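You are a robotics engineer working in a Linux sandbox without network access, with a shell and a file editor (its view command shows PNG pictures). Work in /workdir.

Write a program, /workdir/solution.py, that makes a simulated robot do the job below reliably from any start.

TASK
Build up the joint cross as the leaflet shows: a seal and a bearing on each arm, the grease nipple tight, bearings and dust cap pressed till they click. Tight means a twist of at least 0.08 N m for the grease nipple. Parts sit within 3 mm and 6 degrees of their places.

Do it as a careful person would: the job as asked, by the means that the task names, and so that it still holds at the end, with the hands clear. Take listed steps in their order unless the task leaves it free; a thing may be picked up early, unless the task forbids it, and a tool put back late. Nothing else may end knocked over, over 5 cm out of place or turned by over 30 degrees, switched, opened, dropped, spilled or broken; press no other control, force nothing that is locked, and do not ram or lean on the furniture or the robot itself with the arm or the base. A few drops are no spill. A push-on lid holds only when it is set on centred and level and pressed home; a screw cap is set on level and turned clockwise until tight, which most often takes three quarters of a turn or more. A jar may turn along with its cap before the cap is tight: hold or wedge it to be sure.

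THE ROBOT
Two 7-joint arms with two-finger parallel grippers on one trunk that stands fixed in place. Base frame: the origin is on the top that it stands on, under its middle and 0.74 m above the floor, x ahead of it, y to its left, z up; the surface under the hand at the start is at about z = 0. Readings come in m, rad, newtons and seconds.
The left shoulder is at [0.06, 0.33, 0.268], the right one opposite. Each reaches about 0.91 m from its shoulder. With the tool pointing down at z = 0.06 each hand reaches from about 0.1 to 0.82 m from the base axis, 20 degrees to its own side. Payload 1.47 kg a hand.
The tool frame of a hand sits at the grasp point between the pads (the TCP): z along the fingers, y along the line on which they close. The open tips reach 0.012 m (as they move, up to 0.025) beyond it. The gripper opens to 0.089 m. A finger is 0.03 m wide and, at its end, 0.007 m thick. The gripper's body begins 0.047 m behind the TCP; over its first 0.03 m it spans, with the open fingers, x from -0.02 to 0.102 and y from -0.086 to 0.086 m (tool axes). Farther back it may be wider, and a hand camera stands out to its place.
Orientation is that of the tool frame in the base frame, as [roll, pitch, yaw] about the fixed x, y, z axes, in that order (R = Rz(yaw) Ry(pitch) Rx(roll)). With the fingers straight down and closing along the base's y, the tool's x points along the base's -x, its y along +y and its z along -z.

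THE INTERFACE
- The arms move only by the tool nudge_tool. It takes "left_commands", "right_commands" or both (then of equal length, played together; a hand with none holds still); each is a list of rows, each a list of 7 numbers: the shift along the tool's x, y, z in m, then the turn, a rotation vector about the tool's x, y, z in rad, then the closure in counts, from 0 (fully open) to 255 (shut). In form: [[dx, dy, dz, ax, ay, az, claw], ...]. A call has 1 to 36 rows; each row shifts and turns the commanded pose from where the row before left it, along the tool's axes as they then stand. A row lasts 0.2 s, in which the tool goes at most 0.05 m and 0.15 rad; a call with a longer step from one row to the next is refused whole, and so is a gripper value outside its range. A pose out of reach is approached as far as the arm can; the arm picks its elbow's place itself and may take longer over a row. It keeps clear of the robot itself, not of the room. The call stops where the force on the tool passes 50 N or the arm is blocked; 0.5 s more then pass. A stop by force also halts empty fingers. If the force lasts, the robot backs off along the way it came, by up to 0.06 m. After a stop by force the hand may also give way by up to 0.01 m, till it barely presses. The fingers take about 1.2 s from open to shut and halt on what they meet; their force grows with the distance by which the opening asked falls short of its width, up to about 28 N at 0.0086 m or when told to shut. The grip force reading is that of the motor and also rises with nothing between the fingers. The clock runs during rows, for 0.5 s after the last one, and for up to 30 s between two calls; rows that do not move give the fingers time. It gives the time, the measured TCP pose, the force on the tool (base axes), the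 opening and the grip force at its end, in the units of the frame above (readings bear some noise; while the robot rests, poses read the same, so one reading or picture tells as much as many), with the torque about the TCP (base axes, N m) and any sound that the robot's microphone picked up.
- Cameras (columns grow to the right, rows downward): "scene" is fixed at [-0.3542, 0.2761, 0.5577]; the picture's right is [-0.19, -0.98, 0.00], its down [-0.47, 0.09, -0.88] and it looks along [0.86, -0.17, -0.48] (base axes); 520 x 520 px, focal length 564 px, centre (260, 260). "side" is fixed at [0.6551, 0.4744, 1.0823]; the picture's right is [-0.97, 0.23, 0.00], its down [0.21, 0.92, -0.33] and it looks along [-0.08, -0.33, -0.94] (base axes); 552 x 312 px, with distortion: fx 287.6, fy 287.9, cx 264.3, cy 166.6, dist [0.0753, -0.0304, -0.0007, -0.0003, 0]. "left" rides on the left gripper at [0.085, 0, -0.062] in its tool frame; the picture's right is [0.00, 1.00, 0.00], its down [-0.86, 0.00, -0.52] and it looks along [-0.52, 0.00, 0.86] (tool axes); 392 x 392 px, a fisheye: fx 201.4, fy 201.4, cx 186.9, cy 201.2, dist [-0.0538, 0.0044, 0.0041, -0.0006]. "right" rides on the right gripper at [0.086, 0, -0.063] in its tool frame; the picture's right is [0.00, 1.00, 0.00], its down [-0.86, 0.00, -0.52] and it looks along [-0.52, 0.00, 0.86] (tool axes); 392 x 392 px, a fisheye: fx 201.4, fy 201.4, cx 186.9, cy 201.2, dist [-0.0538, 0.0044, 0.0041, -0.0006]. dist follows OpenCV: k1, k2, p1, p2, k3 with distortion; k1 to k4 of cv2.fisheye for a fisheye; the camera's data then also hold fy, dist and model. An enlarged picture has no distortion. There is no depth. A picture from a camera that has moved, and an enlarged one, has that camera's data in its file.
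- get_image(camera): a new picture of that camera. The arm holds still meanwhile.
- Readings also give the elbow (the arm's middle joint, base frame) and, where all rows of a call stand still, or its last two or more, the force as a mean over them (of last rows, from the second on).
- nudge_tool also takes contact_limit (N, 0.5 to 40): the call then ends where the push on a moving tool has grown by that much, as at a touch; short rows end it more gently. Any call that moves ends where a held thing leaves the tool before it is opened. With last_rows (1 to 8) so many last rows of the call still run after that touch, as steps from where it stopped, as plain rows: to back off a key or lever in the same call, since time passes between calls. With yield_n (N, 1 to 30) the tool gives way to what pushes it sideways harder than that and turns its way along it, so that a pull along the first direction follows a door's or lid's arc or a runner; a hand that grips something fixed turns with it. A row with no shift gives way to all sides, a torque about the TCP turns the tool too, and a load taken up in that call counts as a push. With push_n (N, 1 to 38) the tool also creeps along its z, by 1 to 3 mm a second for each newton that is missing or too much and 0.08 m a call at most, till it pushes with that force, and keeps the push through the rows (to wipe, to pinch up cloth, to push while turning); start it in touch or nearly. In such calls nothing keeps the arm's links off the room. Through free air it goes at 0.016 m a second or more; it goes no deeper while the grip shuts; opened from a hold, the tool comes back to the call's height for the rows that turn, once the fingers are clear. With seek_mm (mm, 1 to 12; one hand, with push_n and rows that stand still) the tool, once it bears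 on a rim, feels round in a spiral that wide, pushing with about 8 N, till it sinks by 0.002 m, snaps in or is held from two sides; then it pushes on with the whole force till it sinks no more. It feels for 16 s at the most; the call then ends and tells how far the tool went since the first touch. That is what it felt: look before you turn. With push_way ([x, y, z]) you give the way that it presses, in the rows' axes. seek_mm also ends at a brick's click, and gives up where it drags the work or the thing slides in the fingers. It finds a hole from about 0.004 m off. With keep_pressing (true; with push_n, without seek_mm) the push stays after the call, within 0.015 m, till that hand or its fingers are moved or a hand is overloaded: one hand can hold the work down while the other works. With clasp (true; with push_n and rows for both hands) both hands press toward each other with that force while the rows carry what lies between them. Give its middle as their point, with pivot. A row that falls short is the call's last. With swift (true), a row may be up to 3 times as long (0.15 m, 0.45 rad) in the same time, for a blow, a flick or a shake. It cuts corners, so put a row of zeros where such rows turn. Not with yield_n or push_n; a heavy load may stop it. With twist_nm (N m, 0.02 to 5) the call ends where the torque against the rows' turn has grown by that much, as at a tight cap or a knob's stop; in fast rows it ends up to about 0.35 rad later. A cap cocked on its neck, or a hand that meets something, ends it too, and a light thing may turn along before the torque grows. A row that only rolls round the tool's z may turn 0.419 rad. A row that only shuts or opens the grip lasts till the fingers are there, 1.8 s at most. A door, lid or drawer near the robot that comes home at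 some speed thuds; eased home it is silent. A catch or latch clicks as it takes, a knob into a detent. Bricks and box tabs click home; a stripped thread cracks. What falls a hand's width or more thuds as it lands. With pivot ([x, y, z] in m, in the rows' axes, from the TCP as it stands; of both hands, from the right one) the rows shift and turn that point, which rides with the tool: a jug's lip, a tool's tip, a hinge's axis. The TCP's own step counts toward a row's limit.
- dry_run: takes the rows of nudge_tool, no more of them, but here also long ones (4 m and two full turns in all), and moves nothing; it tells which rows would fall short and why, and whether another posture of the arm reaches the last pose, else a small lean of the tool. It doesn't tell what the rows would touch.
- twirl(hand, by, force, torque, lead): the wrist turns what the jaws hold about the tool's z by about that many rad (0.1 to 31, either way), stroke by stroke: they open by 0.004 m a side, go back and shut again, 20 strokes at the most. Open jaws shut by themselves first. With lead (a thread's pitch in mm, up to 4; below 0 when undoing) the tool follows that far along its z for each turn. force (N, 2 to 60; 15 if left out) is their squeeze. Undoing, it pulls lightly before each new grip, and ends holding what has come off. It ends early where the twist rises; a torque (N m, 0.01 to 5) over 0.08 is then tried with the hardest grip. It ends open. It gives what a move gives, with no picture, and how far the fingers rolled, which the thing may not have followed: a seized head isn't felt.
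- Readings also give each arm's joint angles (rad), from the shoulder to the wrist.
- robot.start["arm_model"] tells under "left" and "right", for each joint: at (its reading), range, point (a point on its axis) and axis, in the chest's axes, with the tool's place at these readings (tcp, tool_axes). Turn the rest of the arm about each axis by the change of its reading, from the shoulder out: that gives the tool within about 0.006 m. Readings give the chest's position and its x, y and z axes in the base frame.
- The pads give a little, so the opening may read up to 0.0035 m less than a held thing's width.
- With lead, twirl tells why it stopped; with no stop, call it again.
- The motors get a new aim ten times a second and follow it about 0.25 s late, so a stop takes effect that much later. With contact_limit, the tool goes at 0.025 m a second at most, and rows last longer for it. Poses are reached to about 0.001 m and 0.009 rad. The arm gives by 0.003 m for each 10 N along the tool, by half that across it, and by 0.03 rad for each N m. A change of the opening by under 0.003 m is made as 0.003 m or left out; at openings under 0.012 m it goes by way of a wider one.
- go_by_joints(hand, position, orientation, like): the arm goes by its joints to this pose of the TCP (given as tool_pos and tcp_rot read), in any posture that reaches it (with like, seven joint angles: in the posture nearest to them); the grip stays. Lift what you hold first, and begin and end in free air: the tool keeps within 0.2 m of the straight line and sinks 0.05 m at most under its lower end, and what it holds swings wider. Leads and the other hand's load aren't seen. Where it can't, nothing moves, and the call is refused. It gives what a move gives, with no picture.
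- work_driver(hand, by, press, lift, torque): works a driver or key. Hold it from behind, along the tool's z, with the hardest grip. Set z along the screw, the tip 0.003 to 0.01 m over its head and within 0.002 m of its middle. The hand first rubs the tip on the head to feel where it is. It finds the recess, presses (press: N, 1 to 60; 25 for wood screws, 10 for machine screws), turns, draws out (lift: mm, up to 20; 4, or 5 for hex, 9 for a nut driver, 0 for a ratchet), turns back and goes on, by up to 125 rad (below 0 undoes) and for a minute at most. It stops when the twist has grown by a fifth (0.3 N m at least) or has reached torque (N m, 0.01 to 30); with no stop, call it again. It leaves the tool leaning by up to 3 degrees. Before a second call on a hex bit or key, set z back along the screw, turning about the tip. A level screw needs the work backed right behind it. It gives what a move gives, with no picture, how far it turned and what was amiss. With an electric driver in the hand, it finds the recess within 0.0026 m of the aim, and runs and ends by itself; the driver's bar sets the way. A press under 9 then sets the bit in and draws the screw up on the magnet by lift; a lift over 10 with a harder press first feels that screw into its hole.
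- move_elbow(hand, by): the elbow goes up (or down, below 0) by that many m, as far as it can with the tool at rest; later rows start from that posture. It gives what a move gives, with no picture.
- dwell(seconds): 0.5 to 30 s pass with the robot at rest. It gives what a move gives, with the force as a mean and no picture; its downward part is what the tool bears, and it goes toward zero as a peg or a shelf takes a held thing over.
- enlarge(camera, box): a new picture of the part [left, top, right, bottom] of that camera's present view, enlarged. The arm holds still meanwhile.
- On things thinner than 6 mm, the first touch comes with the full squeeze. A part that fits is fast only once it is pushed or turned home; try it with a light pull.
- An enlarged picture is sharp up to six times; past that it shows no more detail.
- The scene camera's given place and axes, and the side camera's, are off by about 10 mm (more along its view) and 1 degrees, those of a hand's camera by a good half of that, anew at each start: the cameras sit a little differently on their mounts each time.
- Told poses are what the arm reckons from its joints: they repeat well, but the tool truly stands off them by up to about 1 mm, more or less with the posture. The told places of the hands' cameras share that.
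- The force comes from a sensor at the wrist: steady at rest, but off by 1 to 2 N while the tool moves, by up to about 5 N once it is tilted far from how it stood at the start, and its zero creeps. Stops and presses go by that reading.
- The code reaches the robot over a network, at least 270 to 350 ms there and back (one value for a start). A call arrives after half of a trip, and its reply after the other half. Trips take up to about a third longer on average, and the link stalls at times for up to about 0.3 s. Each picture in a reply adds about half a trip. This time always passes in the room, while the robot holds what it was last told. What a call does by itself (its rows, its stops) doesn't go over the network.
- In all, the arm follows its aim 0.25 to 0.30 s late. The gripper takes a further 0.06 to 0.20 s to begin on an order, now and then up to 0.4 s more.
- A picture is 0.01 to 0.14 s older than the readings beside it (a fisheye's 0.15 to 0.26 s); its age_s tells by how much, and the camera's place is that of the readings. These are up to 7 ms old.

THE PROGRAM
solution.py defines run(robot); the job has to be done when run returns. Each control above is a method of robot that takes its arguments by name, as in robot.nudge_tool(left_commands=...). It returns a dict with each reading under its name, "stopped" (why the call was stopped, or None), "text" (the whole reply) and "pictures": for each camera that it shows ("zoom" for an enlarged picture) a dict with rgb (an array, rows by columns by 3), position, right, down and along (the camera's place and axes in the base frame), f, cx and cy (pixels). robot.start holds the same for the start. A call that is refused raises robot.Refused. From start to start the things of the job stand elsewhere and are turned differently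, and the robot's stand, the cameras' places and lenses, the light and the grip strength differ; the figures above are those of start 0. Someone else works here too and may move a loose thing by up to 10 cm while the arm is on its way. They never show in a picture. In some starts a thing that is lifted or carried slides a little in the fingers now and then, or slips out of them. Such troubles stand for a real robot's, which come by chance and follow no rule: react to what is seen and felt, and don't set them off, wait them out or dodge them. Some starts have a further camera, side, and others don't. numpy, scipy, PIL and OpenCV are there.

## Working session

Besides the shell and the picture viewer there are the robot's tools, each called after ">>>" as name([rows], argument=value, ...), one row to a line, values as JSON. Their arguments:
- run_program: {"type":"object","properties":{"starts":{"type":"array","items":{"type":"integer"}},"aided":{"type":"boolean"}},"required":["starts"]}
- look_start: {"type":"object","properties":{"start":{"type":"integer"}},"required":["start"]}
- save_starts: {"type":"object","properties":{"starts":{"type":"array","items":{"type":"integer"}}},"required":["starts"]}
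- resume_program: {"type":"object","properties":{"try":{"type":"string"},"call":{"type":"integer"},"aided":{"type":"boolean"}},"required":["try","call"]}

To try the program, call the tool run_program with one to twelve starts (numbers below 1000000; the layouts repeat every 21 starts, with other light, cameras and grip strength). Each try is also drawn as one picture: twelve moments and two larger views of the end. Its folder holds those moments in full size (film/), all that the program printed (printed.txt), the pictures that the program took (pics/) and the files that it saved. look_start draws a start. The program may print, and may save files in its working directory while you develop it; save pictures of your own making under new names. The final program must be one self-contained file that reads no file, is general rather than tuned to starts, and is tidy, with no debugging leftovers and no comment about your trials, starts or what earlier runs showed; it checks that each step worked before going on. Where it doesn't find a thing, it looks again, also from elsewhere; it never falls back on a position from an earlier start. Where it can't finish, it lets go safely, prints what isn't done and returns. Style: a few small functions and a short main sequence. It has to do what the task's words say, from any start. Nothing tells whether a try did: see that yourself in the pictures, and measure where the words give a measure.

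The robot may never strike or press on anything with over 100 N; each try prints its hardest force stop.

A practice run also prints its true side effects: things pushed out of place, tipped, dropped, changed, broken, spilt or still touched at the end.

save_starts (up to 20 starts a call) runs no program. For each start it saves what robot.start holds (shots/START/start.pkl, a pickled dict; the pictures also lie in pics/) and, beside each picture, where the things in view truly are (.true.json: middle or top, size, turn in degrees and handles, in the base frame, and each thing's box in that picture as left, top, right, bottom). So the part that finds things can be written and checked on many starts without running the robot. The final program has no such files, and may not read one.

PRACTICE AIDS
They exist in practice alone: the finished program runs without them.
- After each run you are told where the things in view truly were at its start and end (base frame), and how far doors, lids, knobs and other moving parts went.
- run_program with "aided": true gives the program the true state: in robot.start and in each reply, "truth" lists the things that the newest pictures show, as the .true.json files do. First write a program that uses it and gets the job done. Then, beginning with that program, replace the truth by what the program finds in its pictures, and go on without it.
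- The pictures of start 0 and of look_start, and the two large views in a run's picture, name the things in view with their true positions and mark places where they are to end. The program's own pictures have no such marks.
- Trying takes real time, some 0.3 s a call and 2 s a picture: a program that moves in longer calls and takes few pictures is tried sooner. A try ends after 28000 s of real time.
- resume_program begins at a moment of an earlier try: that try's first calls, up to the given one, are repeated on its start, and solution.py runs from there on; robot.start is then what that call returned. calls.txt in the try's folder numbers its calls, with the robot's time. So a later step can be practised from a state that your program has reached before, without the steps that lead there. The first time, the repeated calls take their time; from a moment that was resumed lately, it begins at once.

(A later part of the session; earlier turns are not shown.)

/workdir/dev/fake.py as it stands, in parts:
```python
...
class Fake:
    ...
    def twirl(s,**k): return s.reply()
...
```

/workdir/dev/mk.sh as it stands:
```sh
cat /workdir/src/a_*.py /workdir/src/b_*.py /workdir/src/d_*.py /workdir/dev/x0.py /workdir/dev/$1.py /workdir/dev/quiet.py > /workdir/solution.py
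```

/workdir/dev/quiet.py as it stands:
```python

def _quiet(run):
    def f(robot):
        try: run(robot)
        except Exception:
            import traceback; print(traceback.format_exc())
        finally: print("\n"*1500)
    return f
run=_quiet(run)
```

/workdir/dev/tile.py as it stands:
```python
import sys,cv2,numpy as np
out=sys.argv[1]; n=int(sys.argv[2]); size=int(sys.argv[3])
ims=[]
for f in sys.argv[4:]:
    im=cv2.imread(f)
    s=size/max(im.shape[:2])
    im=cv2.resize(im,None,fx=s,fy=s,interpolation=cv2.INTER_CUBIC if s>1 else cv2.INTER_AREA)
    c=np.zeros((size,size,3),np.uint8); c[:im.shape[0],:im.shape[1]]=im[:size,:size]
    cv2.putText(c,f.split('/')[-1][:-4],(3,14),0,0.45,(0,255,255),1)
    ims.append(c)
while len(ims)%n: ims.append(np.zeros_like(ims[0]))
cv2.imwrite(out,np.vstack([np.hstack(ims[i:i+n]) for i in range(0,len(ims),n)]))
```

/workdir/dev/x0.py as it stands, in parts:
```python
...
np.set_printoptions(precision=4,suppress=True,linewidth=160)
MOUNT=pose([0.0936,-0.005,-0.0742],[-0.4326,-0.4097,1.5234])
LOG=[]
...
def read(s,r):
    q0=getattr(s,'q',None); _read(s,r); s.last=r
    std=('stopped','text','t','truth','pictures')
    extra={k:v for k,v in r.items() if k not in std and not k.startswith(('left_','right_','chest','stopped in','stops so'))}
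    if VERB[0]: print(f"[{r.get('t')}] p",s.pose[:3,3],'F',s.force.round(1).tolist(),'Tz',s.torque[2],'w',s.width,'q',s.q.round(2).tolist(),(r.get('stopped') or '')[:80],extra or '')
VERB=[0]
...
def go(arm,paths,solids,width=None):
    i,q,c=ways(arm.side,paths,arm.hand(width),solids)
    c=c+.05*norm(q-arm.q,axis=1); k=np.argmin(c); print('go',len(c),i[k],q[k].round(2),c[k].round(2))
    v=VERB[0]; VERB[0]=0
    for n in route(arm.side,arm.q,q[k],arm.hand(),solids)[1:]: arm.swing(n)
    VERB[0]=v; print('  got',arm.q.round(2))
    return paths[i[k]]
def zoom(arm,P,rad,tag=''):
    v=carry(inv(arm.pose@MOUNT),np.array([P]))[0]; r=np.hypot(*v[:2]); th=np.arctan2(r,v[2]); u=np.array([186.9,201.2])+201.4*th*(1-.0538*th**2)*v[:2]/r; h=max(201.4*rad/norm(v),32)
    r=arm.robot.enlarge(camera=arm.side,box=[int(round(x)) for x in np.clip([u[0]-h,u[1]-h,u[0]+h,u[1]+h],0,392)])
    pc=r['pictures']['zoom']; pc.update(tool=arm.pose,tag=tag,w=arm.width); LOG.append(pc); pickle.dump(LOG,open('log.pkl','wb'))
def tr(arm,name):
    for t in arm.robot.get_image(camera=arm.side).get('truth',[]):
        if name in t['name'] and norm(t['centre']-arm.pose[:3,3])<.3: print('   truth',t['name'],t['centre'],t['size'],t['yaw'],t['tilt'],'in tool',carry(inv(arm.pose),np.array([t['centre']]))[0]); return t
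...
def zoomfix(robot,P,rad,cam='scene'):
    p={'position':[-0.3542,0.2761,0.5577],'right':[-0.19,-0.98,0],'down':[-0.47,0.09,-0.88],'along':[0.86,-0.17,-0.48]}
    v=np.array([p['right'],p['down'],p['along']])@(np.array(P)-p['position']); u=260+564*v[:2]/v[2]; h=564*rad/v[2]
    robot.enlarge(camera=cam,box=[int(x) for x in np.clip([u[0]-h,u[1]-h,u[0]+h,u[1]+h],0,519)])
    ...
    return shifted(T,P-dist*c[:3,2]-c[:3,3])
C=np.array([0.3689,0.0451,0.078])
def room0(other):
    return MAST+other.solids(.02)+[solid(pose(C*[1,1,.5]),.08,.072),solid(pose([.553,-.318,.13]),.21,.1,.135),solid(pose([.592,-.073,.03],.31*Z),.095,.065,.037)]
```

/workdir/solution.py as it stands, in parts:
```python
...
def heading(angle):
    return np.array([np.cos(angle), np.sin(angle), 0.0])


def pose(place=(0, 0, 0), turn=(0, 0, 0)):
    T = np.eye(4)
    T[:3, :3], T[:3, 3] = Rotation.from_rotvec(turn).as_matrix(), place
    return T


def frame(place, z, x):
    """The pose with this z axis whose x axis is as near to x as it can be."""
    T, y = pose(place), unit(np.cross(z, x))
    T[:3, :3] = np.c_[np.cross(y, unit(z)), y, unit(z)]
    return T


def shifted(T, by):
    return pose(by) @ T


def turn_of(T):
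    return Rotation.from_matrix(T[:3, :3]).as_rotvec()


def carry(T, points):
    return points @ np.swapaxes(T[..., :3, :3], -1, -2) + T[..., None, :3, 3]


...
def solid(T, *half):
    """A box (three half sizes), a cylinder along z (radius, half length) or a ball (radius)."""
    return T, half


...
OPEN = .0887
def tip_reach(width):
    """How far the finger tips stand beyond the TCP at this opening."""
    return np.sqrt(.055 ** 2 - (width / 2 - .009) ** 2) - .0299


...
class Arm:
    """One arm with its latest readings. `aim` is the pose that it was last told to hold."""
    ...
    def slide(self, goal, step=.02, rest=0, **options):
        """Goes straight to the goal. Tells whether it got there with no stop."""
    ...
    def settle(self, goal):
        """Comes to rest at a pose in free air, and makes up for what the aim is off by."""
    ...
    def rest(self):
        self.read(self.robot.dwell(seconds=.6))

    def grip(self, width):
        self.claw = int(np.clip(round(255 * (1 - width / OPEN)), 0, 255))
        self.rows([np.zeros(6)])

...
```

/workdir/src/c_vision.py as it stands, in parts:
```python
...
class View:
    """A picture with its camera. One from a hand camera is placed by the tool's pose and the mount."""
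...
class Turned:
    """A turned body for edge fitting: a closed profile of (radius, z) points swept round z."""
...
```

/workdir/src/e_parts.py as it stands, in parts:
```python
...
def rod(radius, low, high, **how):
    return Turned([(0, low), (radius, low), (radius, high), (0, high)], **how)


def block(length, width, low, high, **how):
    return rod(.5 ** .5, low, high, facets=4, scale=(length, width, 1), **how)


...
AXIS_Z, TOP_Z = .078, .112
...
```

```bash
cd /workdir; python - <<'EOF'
s=open('src/e_parts.py').read()
a=s.index("AXIS_Z"); 
s=s[:a]+'''AXIS_Z, TOP_Z = .078, .1123
TRUNNIONS = [frame(AXIS_Z * Z, -heading(np.pi / 4 + k * np.pi / 2), Z) for k in range(4)]
CROSS = [Turned([(0, -.0754), (.0186, -.0754), (.0207, -.0733), (.0207, -.046), (.0263, -.046), (.0263, -.005), (0, -.005)], at=T)
         for T in TRUNNIONS]
CROSS += [block(.15, .15, 0, .0095), rod(.0052, .105, TOP_Z, facets=20), rod(.025, .01, .05, edges=False),
          Turned([(.041 * np.sin(a), AXIS_Z - .0335 * np.cos(a)) for a in np.linspace(0, np.pi, 12)], edges=False)]
SEAL = [Turned([(.0224, -.005), (.0283, -.005), (.0283, .005), (.0224, .005)])]
BEARING = [Turned([(0, -.0133), (.0298, -.0133), (.0298, -.003), (.0298, .0133), (.0251, .0133), (0, .0133)])]
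NIPPLE = [rod(.0098, -.0051, .0051, facets=6), Turned([(0, .002), (.00475, .002), (.00475, .0123), (.0037, .0133), (0, .0133)], 24),
          Turned([(0, -.0156), (.0018, -.0156), (.0033, -.0138), (.0031, -.012), (.0021, -.0102), (.0024, -.0085), (.004, -.006),
                  (0, -.004)], 24, smooth=True)]
CAP = [rod(.007, -.0075, .0075, facets=24)]
HOLDER = [block(.09, .04, 0, .026)]
'''
open('src/e_parts.py','w').write(s)
s=open('dev/x0.py').read()
s=s.replace("MOUNT=pose([0.0936,-0.005,-0.0742],[-0.4326,-0.4097,1.5234])","MOUNT=pose([0.0942,-0.0051,-0.0759],[-0.4326,-0.4093,1.5238])")
s=s.replace("pickle.dump(LOG,open('log.pkl','wb'))","pickle.dump(LOG,open('log.pkl','wb')); return View(pc,arm) if 'rgb' in pc else None")
s=s.replace("C=np.array([0.3689,0.0451,0.078])","C=np.array([0.3689,0.0451,0.0787])")
s=s.replace("solid(pose(C*[1,1,.5]),.08,.072)","solid(pose(C),.034),*[solid(pose(C*[1,1,0])@T,.03,.085) for T in TRUNNIONS[:2]],solid(pose(C*[1,1,0]),.075,.075,.012)")
s=s.replace("""    std=('stopped'""","""    if q0 is None: s.claw=int(round(255*(1-s.width/OPEN))) if r[s.side+'_grip_force']<10 else 255
    std=('stopped'""").replace("'stops so'))","'stops so','left joints','right joints'))")
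open('dev/x0.py','w').write(s)
EOF
sed -i 's/^M0=.*/M0=pose([0.0942,-0.0051,-0.0759],[-0.4326,-0.4093,1.5238])/' dev/lib.py
echo 'cat /workdir/src/[a-e]_*.py /workdir/dev/x0.py /workdir/dev/$1.py /workdir/dev/quiet.py > /workdir/solution.py' > dev/mk.sh
cat > dev/e7.py <<'EOF'
def run(robot):
    L,R=Arm(robot,'left'),Arm(robot,'right'); W=room0(R)+[solid(pose([.14,.049,.02],-.087*Z),.045,.02,.02)]
    n=heading(np.radians(169)); N=frame([.2694,.2015,.0086],n,Z); lean=.1
    g=frame((0,0,0),-Z*np.cos(lean)+n*np.sin(lean),-n); tip=tip_reach(.018)
    g=shifted(g,N[:3,3]+n*.004-carry(g,np.array([[-.015,0,tip-.004]]))[0]); g=shifted(g,Z*(.001-carry(g,np.array([[.015,0,tip]]))[0,2]))
    L.grip(.03); p=go(L,[[shifted(g,.06*Z),g]],W); VERB[0]=1
    L.settle(p[0]); L.slide(g,step=.01,rest=2); zoom(L,N[:3,3],.03); L.grip(0); held=inv(L.pose)@N; L.slide(p[0],rest=2)
    v=zoom(L,(L.pose@held)[:3,3],.03,'held'); tr(L,'nipple')
    if v:
        best=max((fit(NIPPLE,L.pose@held@pose(turn=r*Z),[v],[.001,.001,.001,.05,.05,.1]) for r in (0,.52)),key=lambda r:r[2]); print('held',held[:3,3],(inv(L.pose)@best[0])[:3,3],turn_of(inv(L.pose@held)@best[0]),best[2]); held=inv(L.pose)@best[0]
    G=[frame(C*[1,1,0]+Z*(.113+.0133),-Z,heading(a))@inv(held) for a in np.arange(0,6.28,.131)]
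    p=go(L,[[shifted(g,.04*Z),shifted(g,-.005*Z)] for g in G],W); g=shifted(p[0],-.04*Z); print(g)
    L.settle(shifted(g,.004*Z)); zoom(L,C+.04*Z,.035,'over'); zoomfix(robot,C+.04*Z,.05)
    for d in (0,-.002,-.004,-.006,-.008):
        ok=L.slide(shifted(g,d*Z),step=.002,rest=2,contact_limit=6); print('   depth',(g[2,3]-L.pose[2,3]).round(4))
        if not ok or L.force[2]>5: break
    zoom(L,C+.04*Z,.035,'in'); zoomfix(robot,C+.04*Z,.05); tr(L,'nipple')
    L.grip(.03); L.rest(); zoom(L,C+.04*Z,.035,'free'); L.slide(shifted(L.aim,.05*Z)); zoomfix(robot,C+.04*Z,.05); tr(L,'nipple'); L.rest()
EOF
sh dev/mk.sh e7; python dev/fake.py 0 | cut -c1-150 | grep -v '^\[[0-9]'
```

```text
go 5 0 [ 0.51 -0.42  0.    2.88  0.04  0.78  0.29] 1.16
  got [ 0.51 -0.42  0.    2.88  0.04  0.78  0.29]
go 161 0 [ 0.41  1.05  0.    1.02  0.64  2.42 -2.59] 1.23
  got [ 0.41  1.05  0.    1.02  0.64  2.42 -2.59]
[[-0.0998 -0.     -0.995   0.3878]
 [ 0.      1.     -0.      0.0451]
 [ 0.995  -0.     -0.0998  0.1393]
 [ 0.      0.      0.      1.    ]]
   depth -0.0
   depth 0.002
   depth 0.004
   depth 0.006
   depth 0.008
```

>>> resume_program(try="011_start0", call=31, aided=true)

```text
start 0: the program ran to its end; ended at 96 s after 30 calls; force stops 0; side effects: none; picture: runs/012_start0/film.png
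truly, at the start (base frame, m): red seal middle [0.627, -0.019, 0.037], turned -162.0 degrees; red seal middle [0.532, -0.051, 0.037], turned -162.0 degrees; red seal middle [0.879, 0.231, 0.037], turned -171.0 degrees; red seal middle [0.78, 0.216, 0.037], turned -171.0 degrees; needle bearing middle [0.65, -0.091, 0.038], turned -162.0 degrees; needle bearing middle [0.555, -0.122, 0.038], turned -162.0 degrees; needle bearing middle [0.891, 0.157, 0.038], turned -171.0 degrees; needle bearing middle [0.792, 0.142, 0.038], turned -171.0 degrees; grease nipple middle [0.139, 0.018, 0.009], turned 79.0 degrees; yellow dust cap middle [0.116, 0.051, 0.034], turned -95.0 degrees; leaflet middle [0.553, -0.318, 0.133], turned 179.0 degrees; nipple holder middle [0.14, 0.049, 0.017], turned 175.0 degrees; bearing cradle middle [0.592, -0.073, 0.008], turned -162.0 degrees
truly, at the end (base frame, m): red seal middle [0.627, -0.019, 0.037], turned -162.0 degrees; red seal middle [0.532, -0.051, 0.037], turned -162.0 degrees; red seal middle [0.879, 0.231, 0.037], turned -171.0 degrees; red seal middle [0.78, 0.216, 0.037], turned -171.0 degrees; needle bearing middle [0.65, -0.091, 0.038], turned -162.0 degrees; needle bearing middle [0.555, -0.122, 0.038], turned -162.0 degrees; needle bearing middle [0.891, 0.157, 0.038], turned -171.0 degrees; needle bearing middle [0.792, 0.142, 0.038], turned -171.0 degrees; grease nipple middle [0.37, 0.045, 0.123], turned -90.0 degrees; yellow dust cap middle [0.116, 0.051, 0.034], turned -95.0 degrees; bearing cradle middle [0.592, -0.073, 0.008], turned -162.0 degrees; nipple holder middle [0.14, 0.049, 0.017], turned 175.0 degrees; leaflet middle [0.553, -0.318, 0.133], turned 179.0 degrees
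w 0.0197 q [0.38, 1.17, 0.05, 0.97, 0.6, 2.39, -2.6]  
   depth 0.0049
[84.5] p [0.3889 0.0449 0.135 ] F [3.4, -0.6, 2.6] Tz 0.11 w 0.0197 q [0.38, 1.17, 0.05, 0.97, 0.6, 2.39, -2.6]  
   depth 0.005
[86.3] p [0.3889 0.0449 0.135 ] F [3.0, 0.2, 7.2] Tz 0.1 w 0.0197 q [0.38, 1.17, 0.05, 0.96, 0.6, 2.39, -2.6]  
   depth 0.005
   truth grease nipple [0.37, 0.045, 0.123] [0.02, 0.017, 0.029] -90.0 0 in tool [-0.0107  0.0001  0.0197]
[89.8] p [0.3889 0.0449 0.1349] F [0.4, 0.5, -0.3] Tz 0.07 w 0.0299 q [0.38, 1.17, 0.05, 0.96, 0.6, 2.39, -2.6]  
[91.3] p [0.3889 0.0449 0.135 ] F [0.5, 0.6, -0.1] Tz 0.08 w 0.0299 q [0.38, 1.17, 0.05, 0.96, 0.6, 2.39, -2.6]  
[93.3] p [0.3877 0.0452 0.1817] F [0.5, 0.7, -0.3] Tz 0.1 w 0.0299 q [0.37, 1.07, 0.07, 1.01, 0.62, 2.42, -2.55]  
   truth grease nipple [0.37, 0.045, 0.123] [0.02, 0.017, 0.029] -90.0 0 in tool [-0.0573  0.0001  0.0217]
[95.7] p [0.3877 0.0451 0.1815] F [0.2, 0.7, -0.4] Tz 0.1 w 0.0299 q [0.37, 1.07, 0.07, 1.01, 0.63, 2.43, -2.55]
```

```bash
cd /workdir; d=$(ls -d runs/* | tail -1); echo $d; grep -v '^$' $d/printed.txt | cut -c1-230; tail -2 $d/calls.txt; python dev/tile.py dev/t.png 4 380 $(ls $d/pics/*zoom*.png | tail -8)
```

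```text
runs/012_start0
go 5 0 [ 0.51 -0.42  0.    2.88  0.04  0.78  0.29] 1.11
  got [ 0.51 -0.42  0.    2.88  0.04  0.78  0.29]
[60.6] p [0.2823 0.199  0.0875] F [-0.1, 0.4, 0.2] Tz 0.01 w 0.0296 q [0.51, -0.42, 0.0, 2.88, 0.04, 0.78, 0.29]  
[63.3] p [0.2823 0.1991 0.0274] F [0.3, 0.6, 0.1] Tz 0.02 w 0.0296 q [0.52, -0.17, 0.0, 2.92, 0.07, 0.5, 0.26]  
[65.5] p [0.2825 0.199  0.0275] F [0.3, 0.4, 0.4] Tz 0.01 w 0.0197 q [0.52, -0.18, 0.0, 2.92, 0.07, 0.5, 0.26]  
[67.6] p [0.2828 0.1991 0.0875] F [0.2, 0.4, -0.4] Tz 0.01 w 0.0197 q [0.5, -0.42, 0.01, 2.88, 0.05, 0.78, 0.28]  
   truth grease nipple [0.271, 0.201, 0.069] [0.02, 0.017, 0.029] 80.0 90 in tool [-0.0101  0.0004  0.0196]
held [-0.0114  0.0001  0.0201] [-0.0124  0.0001  0.0199] [ 0.0046  0.0309 -0.0007] 0.68709695
go 156 0 [ 0.4   1.08  0.    1.    0.66  2.45 -2.58] 1.24
  got [ 0.39  1.08  0.04  1.    0.64  2.44 -2.57]
[[-0.068  -0.     -0.9977  0.3879]
 [ 0.0067  1.     -0.0005  0.0451]
 [ 0.9977 -0.0067 -0.068   0.14  ]
 [ 0.      0.      0.      1.    ]]
[76.4] p [0.3881 0.0449 0.1438] F [0.2, 0.8, -0.6] Tz 0.12 w 0.0197 q [0.38, 1.15, 0.05, 0.98, 0.61, 2.4, -2.6]  
[79.3] p [0.3878 0.045  0.1402] F [0.0, 0.4, -0.6] Tz 0.06 w 0.0197 q [0.38, 1.16, 0.05, 0.98, 0.6, 2.39, -2.6]  
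   depth -0.0002
[81.1] p [0.3881 0.0451 0.138 ] F [1.3, 0.1, 0.7] Tz 0.07 w 0.0197 q [0.38, 1.16, 0.05, 0.97, 0.6, 2.39, -2.6]  
   depth 0.002
[82.8] p [0.3889 0.0449 0.1351] F [3.4, -1.4, -2.3] Tz 0.09 w 0.0197 q [0.38, 1.17, 0.05, 0.97, 0.6, 2.39, -2.6]  
   depth 0.0049
[84.5] p [0.3889 0.0449 0.135 ] F [3.4, -0.6, 2.6] Tz 0.11 w 0.0197 q [0.38, 1.17, 0.05, 0.97, 0.6, 2.39, -2.6]  
   depth 0.005
[86.3] p [0.3889 0.0449 0.135 ] F [3.0, 0.2, 7.2] Tz 0.1 w 0.0197 q [0.38, 1.17, 0.05, 0.96, 0.6, 2.39, -2.6]  
   depth 0.005
   truth grease nipple [0.37, 0.045, 0.123] [0.02, 0.017, 0.029] -90.0 0 in tool [-0.0107  0.0001  0.0197]
[89.8] p [0.3889 0.0449 0.1349] F [0.4, 0.5, -0.3] Tz 0.07 w 0.0299 q [0.38, 1.17, 0.05, 0.96, 0.6, 2.39, -2.6]  
[91.3] p [0.3889 0.0449 0.135 ] F [0.5, 0.6, -0.1] Tz 0.08 w 0.0299 q [0.38, 1.17, 0.05, 0.96, 0.6, 2.39, -2.6]  
[93.3] p [0.3877 0.0452 0.1817] F [0.5, 0.7, -0.3] Tz 0.1 w 0.0299 q [0.37, 1.07, 0.07, 1.01, 0.62, 2.42, -2.55]  
   truth grease nipple [0.37, 0.045, 0.123] [0.02, 0.017, 0.029] -90.0 0 in tool [-0.0573  0.0001  0.0217]
[95.7] p [0.3877 0.0451 0.1815] F [0.2, 0.7, -0.4] Tz 0.1 w 0.0299 q [0.37, 1.07, 0.07, 1.01, 0.63, 2.43, -2.55]  
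60 94.1 s get_image
61 95.7 s dwell
```

View /workdir/dev/t.png

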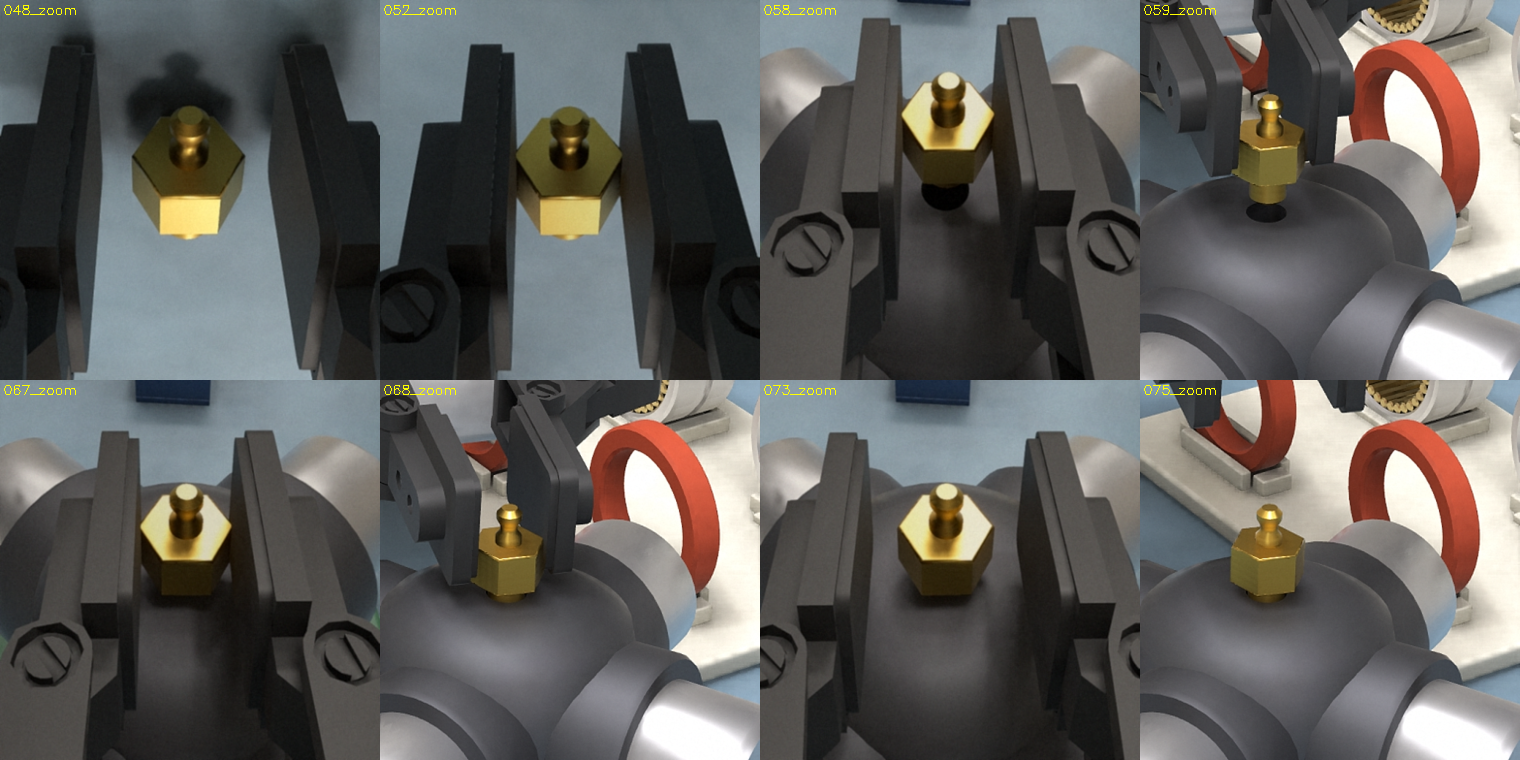

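```bash
cd /workdir
cat > dev/e8.py <<'EOF'
def run(robot):
    L,R=Arm(robot,'left'),Arm(robot,'right'); W0=room0(R); W=W0+[solid(pose([.14,.049,.013],-.087*Z),.045,.02,.013)]
    P=C*[1,1,0]; tip=tip_reach(.017)
    p=go(L,[[frame(P+Z*(.1185+tip+d),-Z,heading(a)) for d in (.05,0)] for a in np.arange(0,6.28,np.pi/3)+np.pi/2],W); VERB[0]=1
    L.settle(p[0]); zoom(L,P+.12*Z,.03); L.slide(p[1],step=.01,rest=2); zoom(L,P+.12*Z,.03)
    for k in range(5):
        r=robot.twirl(hand='left',by=6.0,force=20,torque=.12,lead=1.0); L.read(r); L.aim=L.pose; L.claw=170; tr(L,'nipple')
        if k==0: print(r['text'])
        zoomfix(robot,C+.04*Z,.05)
        if 'twist' in r['text'] or 'tight' in r['text']: print(r['text']); break
    L.slide(shifted(L.aim,.05*Z)); L.rest()
EOF
sh dev/mk.sh e8; python dev/fake.py 0 | cut -c1-150 | grep -v '^\[[0-9]'
```

```text
go 29 1 [ 0.75 -0.12  0.    2.28  0.    0.99 -2.92] 0.1
  got [ 0.75 -0.12  0.    2.28  0.    0.99 -2.92]
```

>>> resume_program(try="012_start0", call=61, aided=true)

```text
start 0: the program ran to its end; ended at 248 s after 23 calls; force stops 0; side effects: none; picture: runs/013_start0/film.png
truly, at the start (base frame, m): red seal middle [0.627, -0.019, 0.037], turned -162.0 degrees; red seal middle [0.532, -0.051, 0.037], turned -162.0 degrees; red seal middle [0.879, 0.231, 0.037], turned -171.0 degrees; red seal middle [0.78, 0.216, 0.037], turned -171.0 degrees; needle bearing middle [0.65, -0.091, 0.038], turned -162.0 degrees; needle bearing middle [0.555, -0.122, 0.038], turned -162.0 degrees; needle bearing middle [0.891, 0.157, 0.038], turned -171.0 degrees; needle bearing middle [0.792, 0.142, 0.038], turned -171.0 degrees; grease nipple middle [0.139, 0.018, 0.009], turned 79.0 degrees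; yellow dust cap middle [0.116, 0.051, 0.034], turned -95.0 degrees; leaflet middle [0.553, -0.318, 0.133], turned 179.0 degrees; nipple holder middle [0.14, 0.049, 0.017], turned 175.0 degrees; bearing cradle middle [0.592, -0.073, 0.008], turned -162.0 degrees
truly, at the end (base frame, m): red seal middle [0.627, -0.019, 0.037], turned -162.0 degrees; red seal middle [0.532, -0.051, 0.037], turned -162.0 degrees; red seal middle [0.879, 0.231, 0.037], turned -171.0 degrees; red seal middle [0.78, 0.216, 0.037], turned -171.0 degrees; needle bearing middle [0.65, -0.091, 0.038], turned -162.0 degrees; needle bearing middle [0.555, -0.122, 0.038], turned -162.0 degrees; needle bearing middle [0.891, 0.157, 0.038], turned -171.0 degrees; needle bearing middle [0.792, 0.142, 0.038], turned -171.0 degrees; grease nipple middle [0.37, 0.045, 0.119], turned -87.0 degrees; yellow dust cap middle [0.116, 0.051, 0.034], turned -95.0 degrees; nipple holder middle [0.14, 0.049, 0.017], turned 175.0 degrees; bearing cradle middle [0.592, -0.073, 0.008], turned -162.0 degrees; leaflet middle [0.553, -0.318, 0.133], turned 179.0 degrees
an force: [0.43, 0.08, -0.01]
left_wrist_torque: [-0.02, 0.07, 0.0]
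left_grip_width: 0.0261
left_grip_force: 0.1
left_joint angles: [0.394, -0.044, 0.353, 2.367, 0.009, 0.812, 0.267]
left_elbow: [0.0871, 0.299, 0.5629]
right_tool_pos: [0.3644, -0.1437, 0.3791]
right_tcp_rot: [3.141, 0.0, -3.142]
right_wrist_force: [0.2, -0.4, -0.4]
right_mean force: [0.13, -0.16, -0.17]
right_wrist_torque: [0.05, 0.03, 0.01]
right_grip_width: 0.0887
right_grip_force: 0.1
right_joint angles: [0.679, -0.396, -0.099, 1.993, -0.038, 1.541, -2.553]
right_elbow: [0.0131, -0.3751, 0.5587]
chest position: [0.0001, 0.0, 0.2679]
chest axes: [[1.0, 0.0, 0.0], [0.0, 1.0, 0.0], [0.0, 0.0, 1.0]]
fingers rolled: 0.908
strokes: 3
stopped: the twist at the wrist rose to the torque asked for
[246.1] p [0.3685 0.0452 0.1887] F [0.4, -0.2, 0.0] Tz 0.0 w 0.0299 q [0.39, -0.13, 0.35, 2.3, 0.04, 0.96, 0.24]  
[247.5] p [0.3686 0.0451 0.1884] F [0.5, 0.0, 0.0] Tz -0.01 w 0.0299 q [0.39, -0.13, 0.35, 2.3, 0.04, 0.96, 0.24]
```

```bash
cd /workdir; d=$(ls -d runs/* | tail -1); echo $d; grep -v '^$' $d/printed.txt | grep -v -E '^(right_|left_|chest)' | cut -c1-420; tail -2 $d/calls.txt; python dev/tile.py dev/t.png 4 300 $(ls $d/pics/*zoom*.png | tail -4)
```

```text
runs/013_start0
go 29 1 [ 0.75 -0.12  0.    2.28  0.    0.99 -2.92] 0.18
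  got [ 0.73 -0.12  0.02  2.28  0.01  0.98 -2.92]
[101.1] p [0.369  0.045  0.1933] F [0.6, 0.2, 0.1] Tz 0.0 w 0.0299 q [0.73, -0.12, 0.02, 2.28, 0.01, 0.98, -2.92]  
[104.2] p [0.3691 0.0451 0.1437] F [0.0, 0.2, 0.2] Tz 0.01 w 0.0299 q [0.72, -0.05, 0.02, 2.35, 0.0, 0.84, -2.92]  
[141.3] p [0.3692 0.0449 0.1421] F [0.2, 0.0, 0.2] Tz 0.0 w 0.0261 q [0.5, -0.04, 0.24, 2.35, 0.02, 0.83, 0.5]  {'fingers rolled': 6.004, 'strokes': 4}
   truth grease nipple [0.37, 0.045, 0.122] [0.02, 0.017, 0.029] -73.0 0 in tool [ 0.0008 -0.0002  0.0201]
t: 141.3
fingers rolled: 6.004
strokes: 4
[162.1] p [0.3685 0.0448 0.1409] F [0.5, 0.1, -0.1] Tz 0.0 w 0.0261 q [0.52, -0.04, 0.23, 2.36, 0.01, 0.83, -2.35]  {'fingers rolled': 6.004, 'strokes': 3}
   truth grease nipple [0.37, 0.045, 0.121] [0.02, 0.017, 0.029] -57.0 0 in tool [-0.0015  0.      0.0199]
[191.2] p [0.3688 0.045  0.1398] F [0.4, 0.2, 0.0] Tz 0.0 w 0.0261 q [0.47, -0.04, 0.27, 2.36, 0.01, 0.82, -2.06]  {'fingers rolled': 6.004, 'strokes': 3}
   truth grease nipple [0.37, 0.045, 0.12] [0.02, 0.017, 0.029] -40.0 0 in tool [-0.001  -0.0004  0.0198]
[220.1] p [0.3688 0.0453 0.1389] F [0.4, 0.3, 0.1] Tz 0.0 w 0.0261 q [0.45, -0.05, 0.3, 2.37, 0.01, 0.8, -1.78]  {'fingers rolled': 6.004, 'strokes': 3}
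   truth grease nipple [0.37, 0.045, 0.119] [0.02, 0.017, 0.029] -24.0 0 in tool [-0.0006 -0.0008  0.0199]
[243.4] p [0.3689 0.045  0.1385] F [0.5, 0.0, 0.0] Tz 0.0 w 0.0261 q [0.39, -0.04, 0.35, 2.37, 0.01, 0.81, 0.27] the twist at the wrist rose to the torque asked for {'fingers rolled': 0.908, 'strokes': 3}
   truth grease nipple [0.37, 0.045, 0.119] [0.02, 0.017, 0.029] -87.0 0 in tool [ 0.0008 -0.0004  0.0195]
t: 243.4
fingers rolled: 0.908
strokes: 3
stopped: the twist at the wrist rose to the torque asked for
[246.1] p [0.3685 0.0452 0.1887] F [0.4, -0.2, 0.0] Tz 0.0 w 0.0299 q [0.39, -0.13, 0.35, 2.3, 0.04, 0.96, 0.24]  
[247.5] p [0.3686 0.0451 0.1884] F [0.5, 0.0, 0.0] Tz -0.01 w 0.0299 q [0.39, -0.13, 0.35, 2.3, 0.04, 0.96, 0.24]  
83 246.1 s nudge_tool
84 247.5 s dwell
```

View /workdir/dev/t.png

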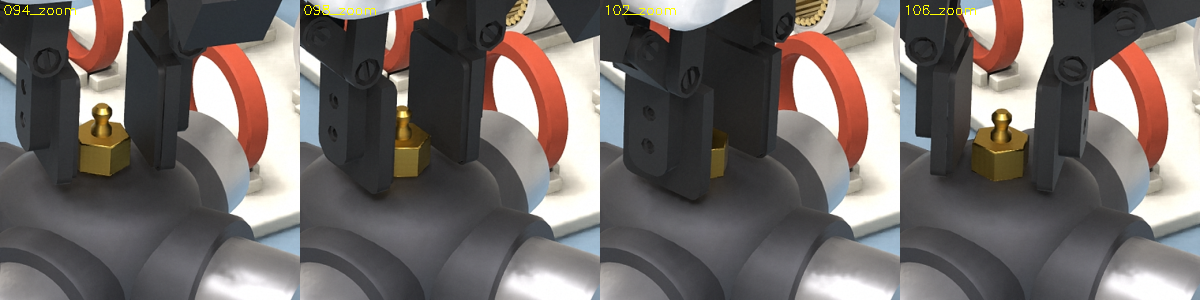

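```bash
cd /workdir
cat > dev/e9.py <<'EOF'
def run(robot):
    L,R=Arm(robot,'left'),Arm(robot,'right'); W0=room0(R); W=W0+[solid(pose([.14,.049,.013],-.087*Z),.045,.02,.013)]
    P=C*[1,1,0]; tip=tip_reach(.014); K=frame([.115,.0505,.0335],-Z,X)
    p=go(L,[[frame(K[:3,3]*[1,1,0]+Z*(.029+tip+d),-Z,heading(a)) for d in (.06,0)] for a in np.arange(0,6.28,.2)],W); VERB[0]=1
    L.settle(p[0]); v=zoom(L,K[:3,3],.06,'holder'); v=zoom(L,K[:3,3],.02,'cap')
    if v:
        K1,_,f=fit(CAP,K,[v],[.003,.003,0,0,0,0]); print('cap',K1[:3,3],f); p=[shifted(g,(K1-K)[:3,3]) for g in p]; K=K1
    L.settle(p[0]); L.slide(p[1],step=.01,rest=2); L.grip(0); held=inv(L.pose)@K; zoom(L,K[:3,3],.03); L.slide(shifted(p[1],.015*Z),step=.003,contact_limit=20); L.slide(p[0],rest=2)
    v=zoom(L,(L.pose@held)[:3,3],.02,'held'); tr(L,'cap'); VERB[0]=0
    if v:
        K1,_,f=fit(CAP,L.pose@held,[v],[.001,.001,.001,.03,.03,0]); print('held',held[:3,3],(inv(L.pose)@K1)[:3,3],f)
    G=[frame(P+Z*(.1335+.0075),-Z,heading(a))@inv(held) for a in np.arange(0,6.28,.3)]
    p=go(L,[[shifted(g,.04*Z),shifted(g,-.005*Z)] for g in G],W); g=shifted(p[0],-.04*Z); VERB[0]=1
    L.settle(shifted(g,.004*Z)); zoom(L,C+.05*Z,.03,'over'); zoomfix(robot,C+.05*Z,.05)
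    for d in np.arange(0,-.02,-.002):
        ok=L.slide(shifted(g,d*Z),step=.002,rest=2); print('   depth',(g[2,3]-L.pose[2,3]).round(4))
        if not ok or L.force[2]>22: break
    zoom(L,C+.05*Z,.03,'in'); zoomfix(robot,C+.05*Z,.05); tr(L,'cap')
    L.grip(.03); L.slide(shifted(L.aim,.05*Z)); zoomfix(robot,C+.05*Z,.05); tr(L,'cap'); L.rest()
EOF
sh dev/mk.sh e9; python dev/fake.py 0 | cut -c1-150 | grep -v -E '^\[[0-9]|depth'
```

```text
go 70 2 [ 1.38 -0.47  0.    2.84  0.    0.77  1.78] 0.22
  got [ 1.38 -0.47  0.    2.84  0.    0.77  1.78]
go 98 2 [ 0.75 -0.13  0.    2.27  0.    1.01  1.75] 0.1
  got [ 0.75 -0.13  0.    2.27  0.    1.01  1.75]
```

>>> resume_program(try="013_start0", call=84, aided=true)

```text
start 0: the program ran to its end; ended at 296 s after 35 calls; force stops 0; side effects: none; picture: runs/014_start0/film.png
truly, at the start (base frame, m): red seal middle [0.627, -0.019, 0.037], turned -162.0 degrees; red seal middle [0.532, -0.051, 0.037], turned -162.0 degrees; red seal middle [0.879, 0.231, 0.037], turned -171.0 degrees; red seal middle [0.78, 0.216, 0.037], turned -171.0 degrees; needle bearing middle [0.65, -0.091, 0.038], turned -162.0 degrees; needle bearing middle [0.555, -0.122, 0.038], turned -162.0 degrees; needle bearing middle [0.891, 0.157, 0.038], turned -171.0 degrees; needle bearing middle [0.792, 0.142, 0.038], turned -171.0 degrees; grease nipple middle [0.139, 0.018, 0.009], turned 79.0 degrees; yellow dust cap middle [0.116, 0.051, 0.034], turned -95.0 degrees; leaflet middle [0.553, -0.318, 0.133], turned 179.0 degrees; nipple holder middle [0.14, 0.049, 0.017], turned 175.0 degrees; bearing cradle middle [0.592, -0.073, 0.008], turned -162.0 degrees
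truly, at the end (base frame, m): red seal middle [0.627, -0.019, 0.037], turned -162.0 degrees; red seal middle [0.532, -0.051, 0.037], turned -162.0 degrees; red seal middle [0.879, 0.231, 0.037], turned -171.0 degrees; red seal middle [0.78, 0.216, 0.037], turned -171.0 degrees; needle bearing middle [0.65, -0.091, 0.038], turned -162.0 degrees; needle bearing middle [0.555, -0.122, 0.038], turned -162.0 degrees; needle bearing middle [0.891, 0.157, 0.038], turned -171.0 degrees; needle bearing middle [0.792, 0.142, 0.038], turned -171.0 degrees; grease nipple middle [0.37, 0.045, 0.119], turned -87.0 degrees; yellow dust cap middle [0.37, 0.045, 0.131], turned -93.0 degrees; nipple holder middle [0.14, 0.049, 0.017], turned 175.0 degrees; bearing cradle middle [0.592, -0.073, 0.008], turned -162.0 degrees; leaflet middle [0.553, -0.318, 0.133], turned 179.0 degrees
0.46]  
   depth 0.0094
[285.1] p [0.3693 0.0445 0.1525] F [-0.3, 1.3, 8.9] Tz 0.0 w 0.0136 q [0.73, -0.06, 0.01, 2.35, 0.0, 0.85, 0.46]  
   depth 0.0094
[286.6] p [0.3693 0.0448 0.1514] F [-0.3, 1.3, 10.5] Tz 0.0 w 0.0136 q [0.73, -0.06, 0.01, 2.35, 0.0, 0.85, 0.46]  {'heard': 'snap'}
   depth 0.0105
[288.3] p [0.3693 0.0448 0.1512] F [-2.1, 3.9, 14.8] Tz -0.01 w 0.0136 q [0.73, -0.06, 0.01, 2.35, 0.0, 0.85, 0.46]  
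   depth 0.0107
   truth yellow dust cap [0.37, 0.045, 0.131] [0.014, 0.014, 0.015] -93.0 0 in tool [ 0.0005 -0.0004  0.0202]
[292.2] p [0.3693 0.0448 0.1509] F [0.2, 0.0, 0.4] Tz 0.0 w 0.0299 q [0.73, -0.06, 0.02, 2.35, 0.0, 0.85, 0.46]  
[293.7] p [0.3691 0.046  0.1943] F [0.3, 0.3, 0.3] Tz 0.0 w 0.0299 q [0.72, -0.13, 0.02, 2.29, 0.0, 0.98, 0.46]  
   truth yellow dust cap [0.37, 0.045, 0.131] [0.014, 0.014, 0.015] -93.0 0 in tool [0.0008 0.0006 0.0633]
[296.2] p [0.3687 0.0458 0.1941] F [0.4, 0.4, 0.1] Tz -0.01 w 0.0299 q [0.72, -0.13, 0.02, 2.29, 0.0, 0.98, 0.46]
```

```bash
cd /workdir; d=$(ls -d runs/* | tail -1); echo $d; grep -v '^$' $d/printed.txt | sed 's/q \[[^]]*\]//' | cut -c1-220; tail -2 $d/calls.txt; python dev/tile.py dev/t.png 5 300 $(ls $d/pics/*zoom*.png | tail -9)
```

```text
runs/014_start0
go 95 30 [ 1.38 -0.47  0.    2.84  0.    0.77  1.09] 0.69
  got [ 1.41 -0.47 -0.04  2.84 -0.03  0.77  1.12]
[252.5] p [0.1151 0.0503 0.1142] F [0.3, 0.2, 0.2] Tz 0.0 w 0.0299   
cap [0.1167 0.052  0.0335] 0.8196849
[255.1] p [0.1166 0.0522 0.1142] F [0.3, 0.1, 0.4] Tz 0.0 w 0.0299   
[257.6] p [0.1164 0.0524 0.0543] F [0.3, 0.2, 0.1] Tz 0.0 w 0.0299   
[259.4] p [0.1164 0.0524 0.0544] F [0.4, 0.2, 0.3] Tz 0.0 w 0.0136   
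[262.0] p [0.1165 0.0521 0.0692] F [0.3, 0.2, -0.1] Tz 0.0 w 0.0136   
[263.9] p [0.1171 0.0519 0.114 ] F [0.2, 0.1, 0.2] Tz 0.0 w 0.0136   
   truth yellow dust cap [0.117, 0.052, 0.093] [0.014, 0.014, 0.015] -95.0 0 in tool [-0.0002 -0.0001  0.021 ]
held [0.0004 0.0003 0.0209] [-0.0048  0.0005  0.0244] 0.751107
go 99 0 [ 0.74 -0.14  0.    2.27  0.    1.01  0.46] 0.08
  got [ 0.74 -0.13  0.    2.27  0.    1.01  0.46]
[270.2] p [0.3682 0.0454 0.1658] F [0.6, -0.1, 0.3] Tz 0.0 w 0.0136   
[273.1] p [0.3689 0.0449 0.1623] F [0.5, 0.4, 0.3] Tz 0.0 w 0.0136   
   depth -0.0004
[274.8] p [0.369  0.045  0.1603] F [0.1, 0.1, 0.4] Tz 0.0 w 0.0136   
   depth 0.0016
[276.5] p [0.3689 0.0451 0.1579] F [0.6, 0.1, 0.2] Tz 0.0 w 0.0136   
   depth 0.004
[278.2] p [0.3691 0.045  0.1559] F [0.4, 0.2, 0.6] Tz 0.0 w 0.0136   
   depth 0.006
[279.9] p [0.3692 0.0451 0.154 ] F [0.9, -0.3, 0.0] Tz 0.0 w 0.0136   
   depth 0.0079
[281.6] p [0.369  0.0451 0.1526] F [2.5, -0.8, 2.0] Tz 0.0 w 0.0136   
   depth 0.0093
[283.3] p [0.3691 0.0449 0.1525] F [0.8, 0.2, 5.2] Tz 0.0 w 0.0136   
   depth 0.0094
[285.1] p [0.3693 0.0445 0.1525] F [-0.3, 1.3, 8.9] Tz 0.0 w 0.0136   
   depth 0.0094
[286.6] p [0.3693 0.0448 0.1514] F [-0.3, 1.3, 10.5] Tz 0.0 w 0.0136   {'heard': 'snap'}
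   depth 0.0105
[288.3] p [0.3693 0.0448 0.1512] F [-2.1, 3.9, 14.8] Tz -0.01 w 0.0136   
   depth 0.0107
   truth yellow dust cap [0.37, 0.045, 0.131] [0.014, 0.014, 0.015] -93.0 0 in tool [ 0.0005 -0.0004  0.0202]
[292.2] p [0.3693 0.0448 0.1509] F [0.2, 0.0, 0.4] Tz 0.0 w 0.0299   
[293.7] p [0.3691 0.046  0.1943] F [0.3, 0.3, 0.3] Tz 0.0 w 0.0299   
   truth yellow dust cap [0.37, 0.045, 0.131] [0.014, 0.014, 0.015] -93.0 0 in tool [0.0008 0.0006 0.0633]
[296.2] p [0.3687 0.0458 0.1941] F [0.4, 0.4, 0.1] Tz -0.01 w 0.0299   
118 294.6 s get_image
119 296.2 s dwell
```

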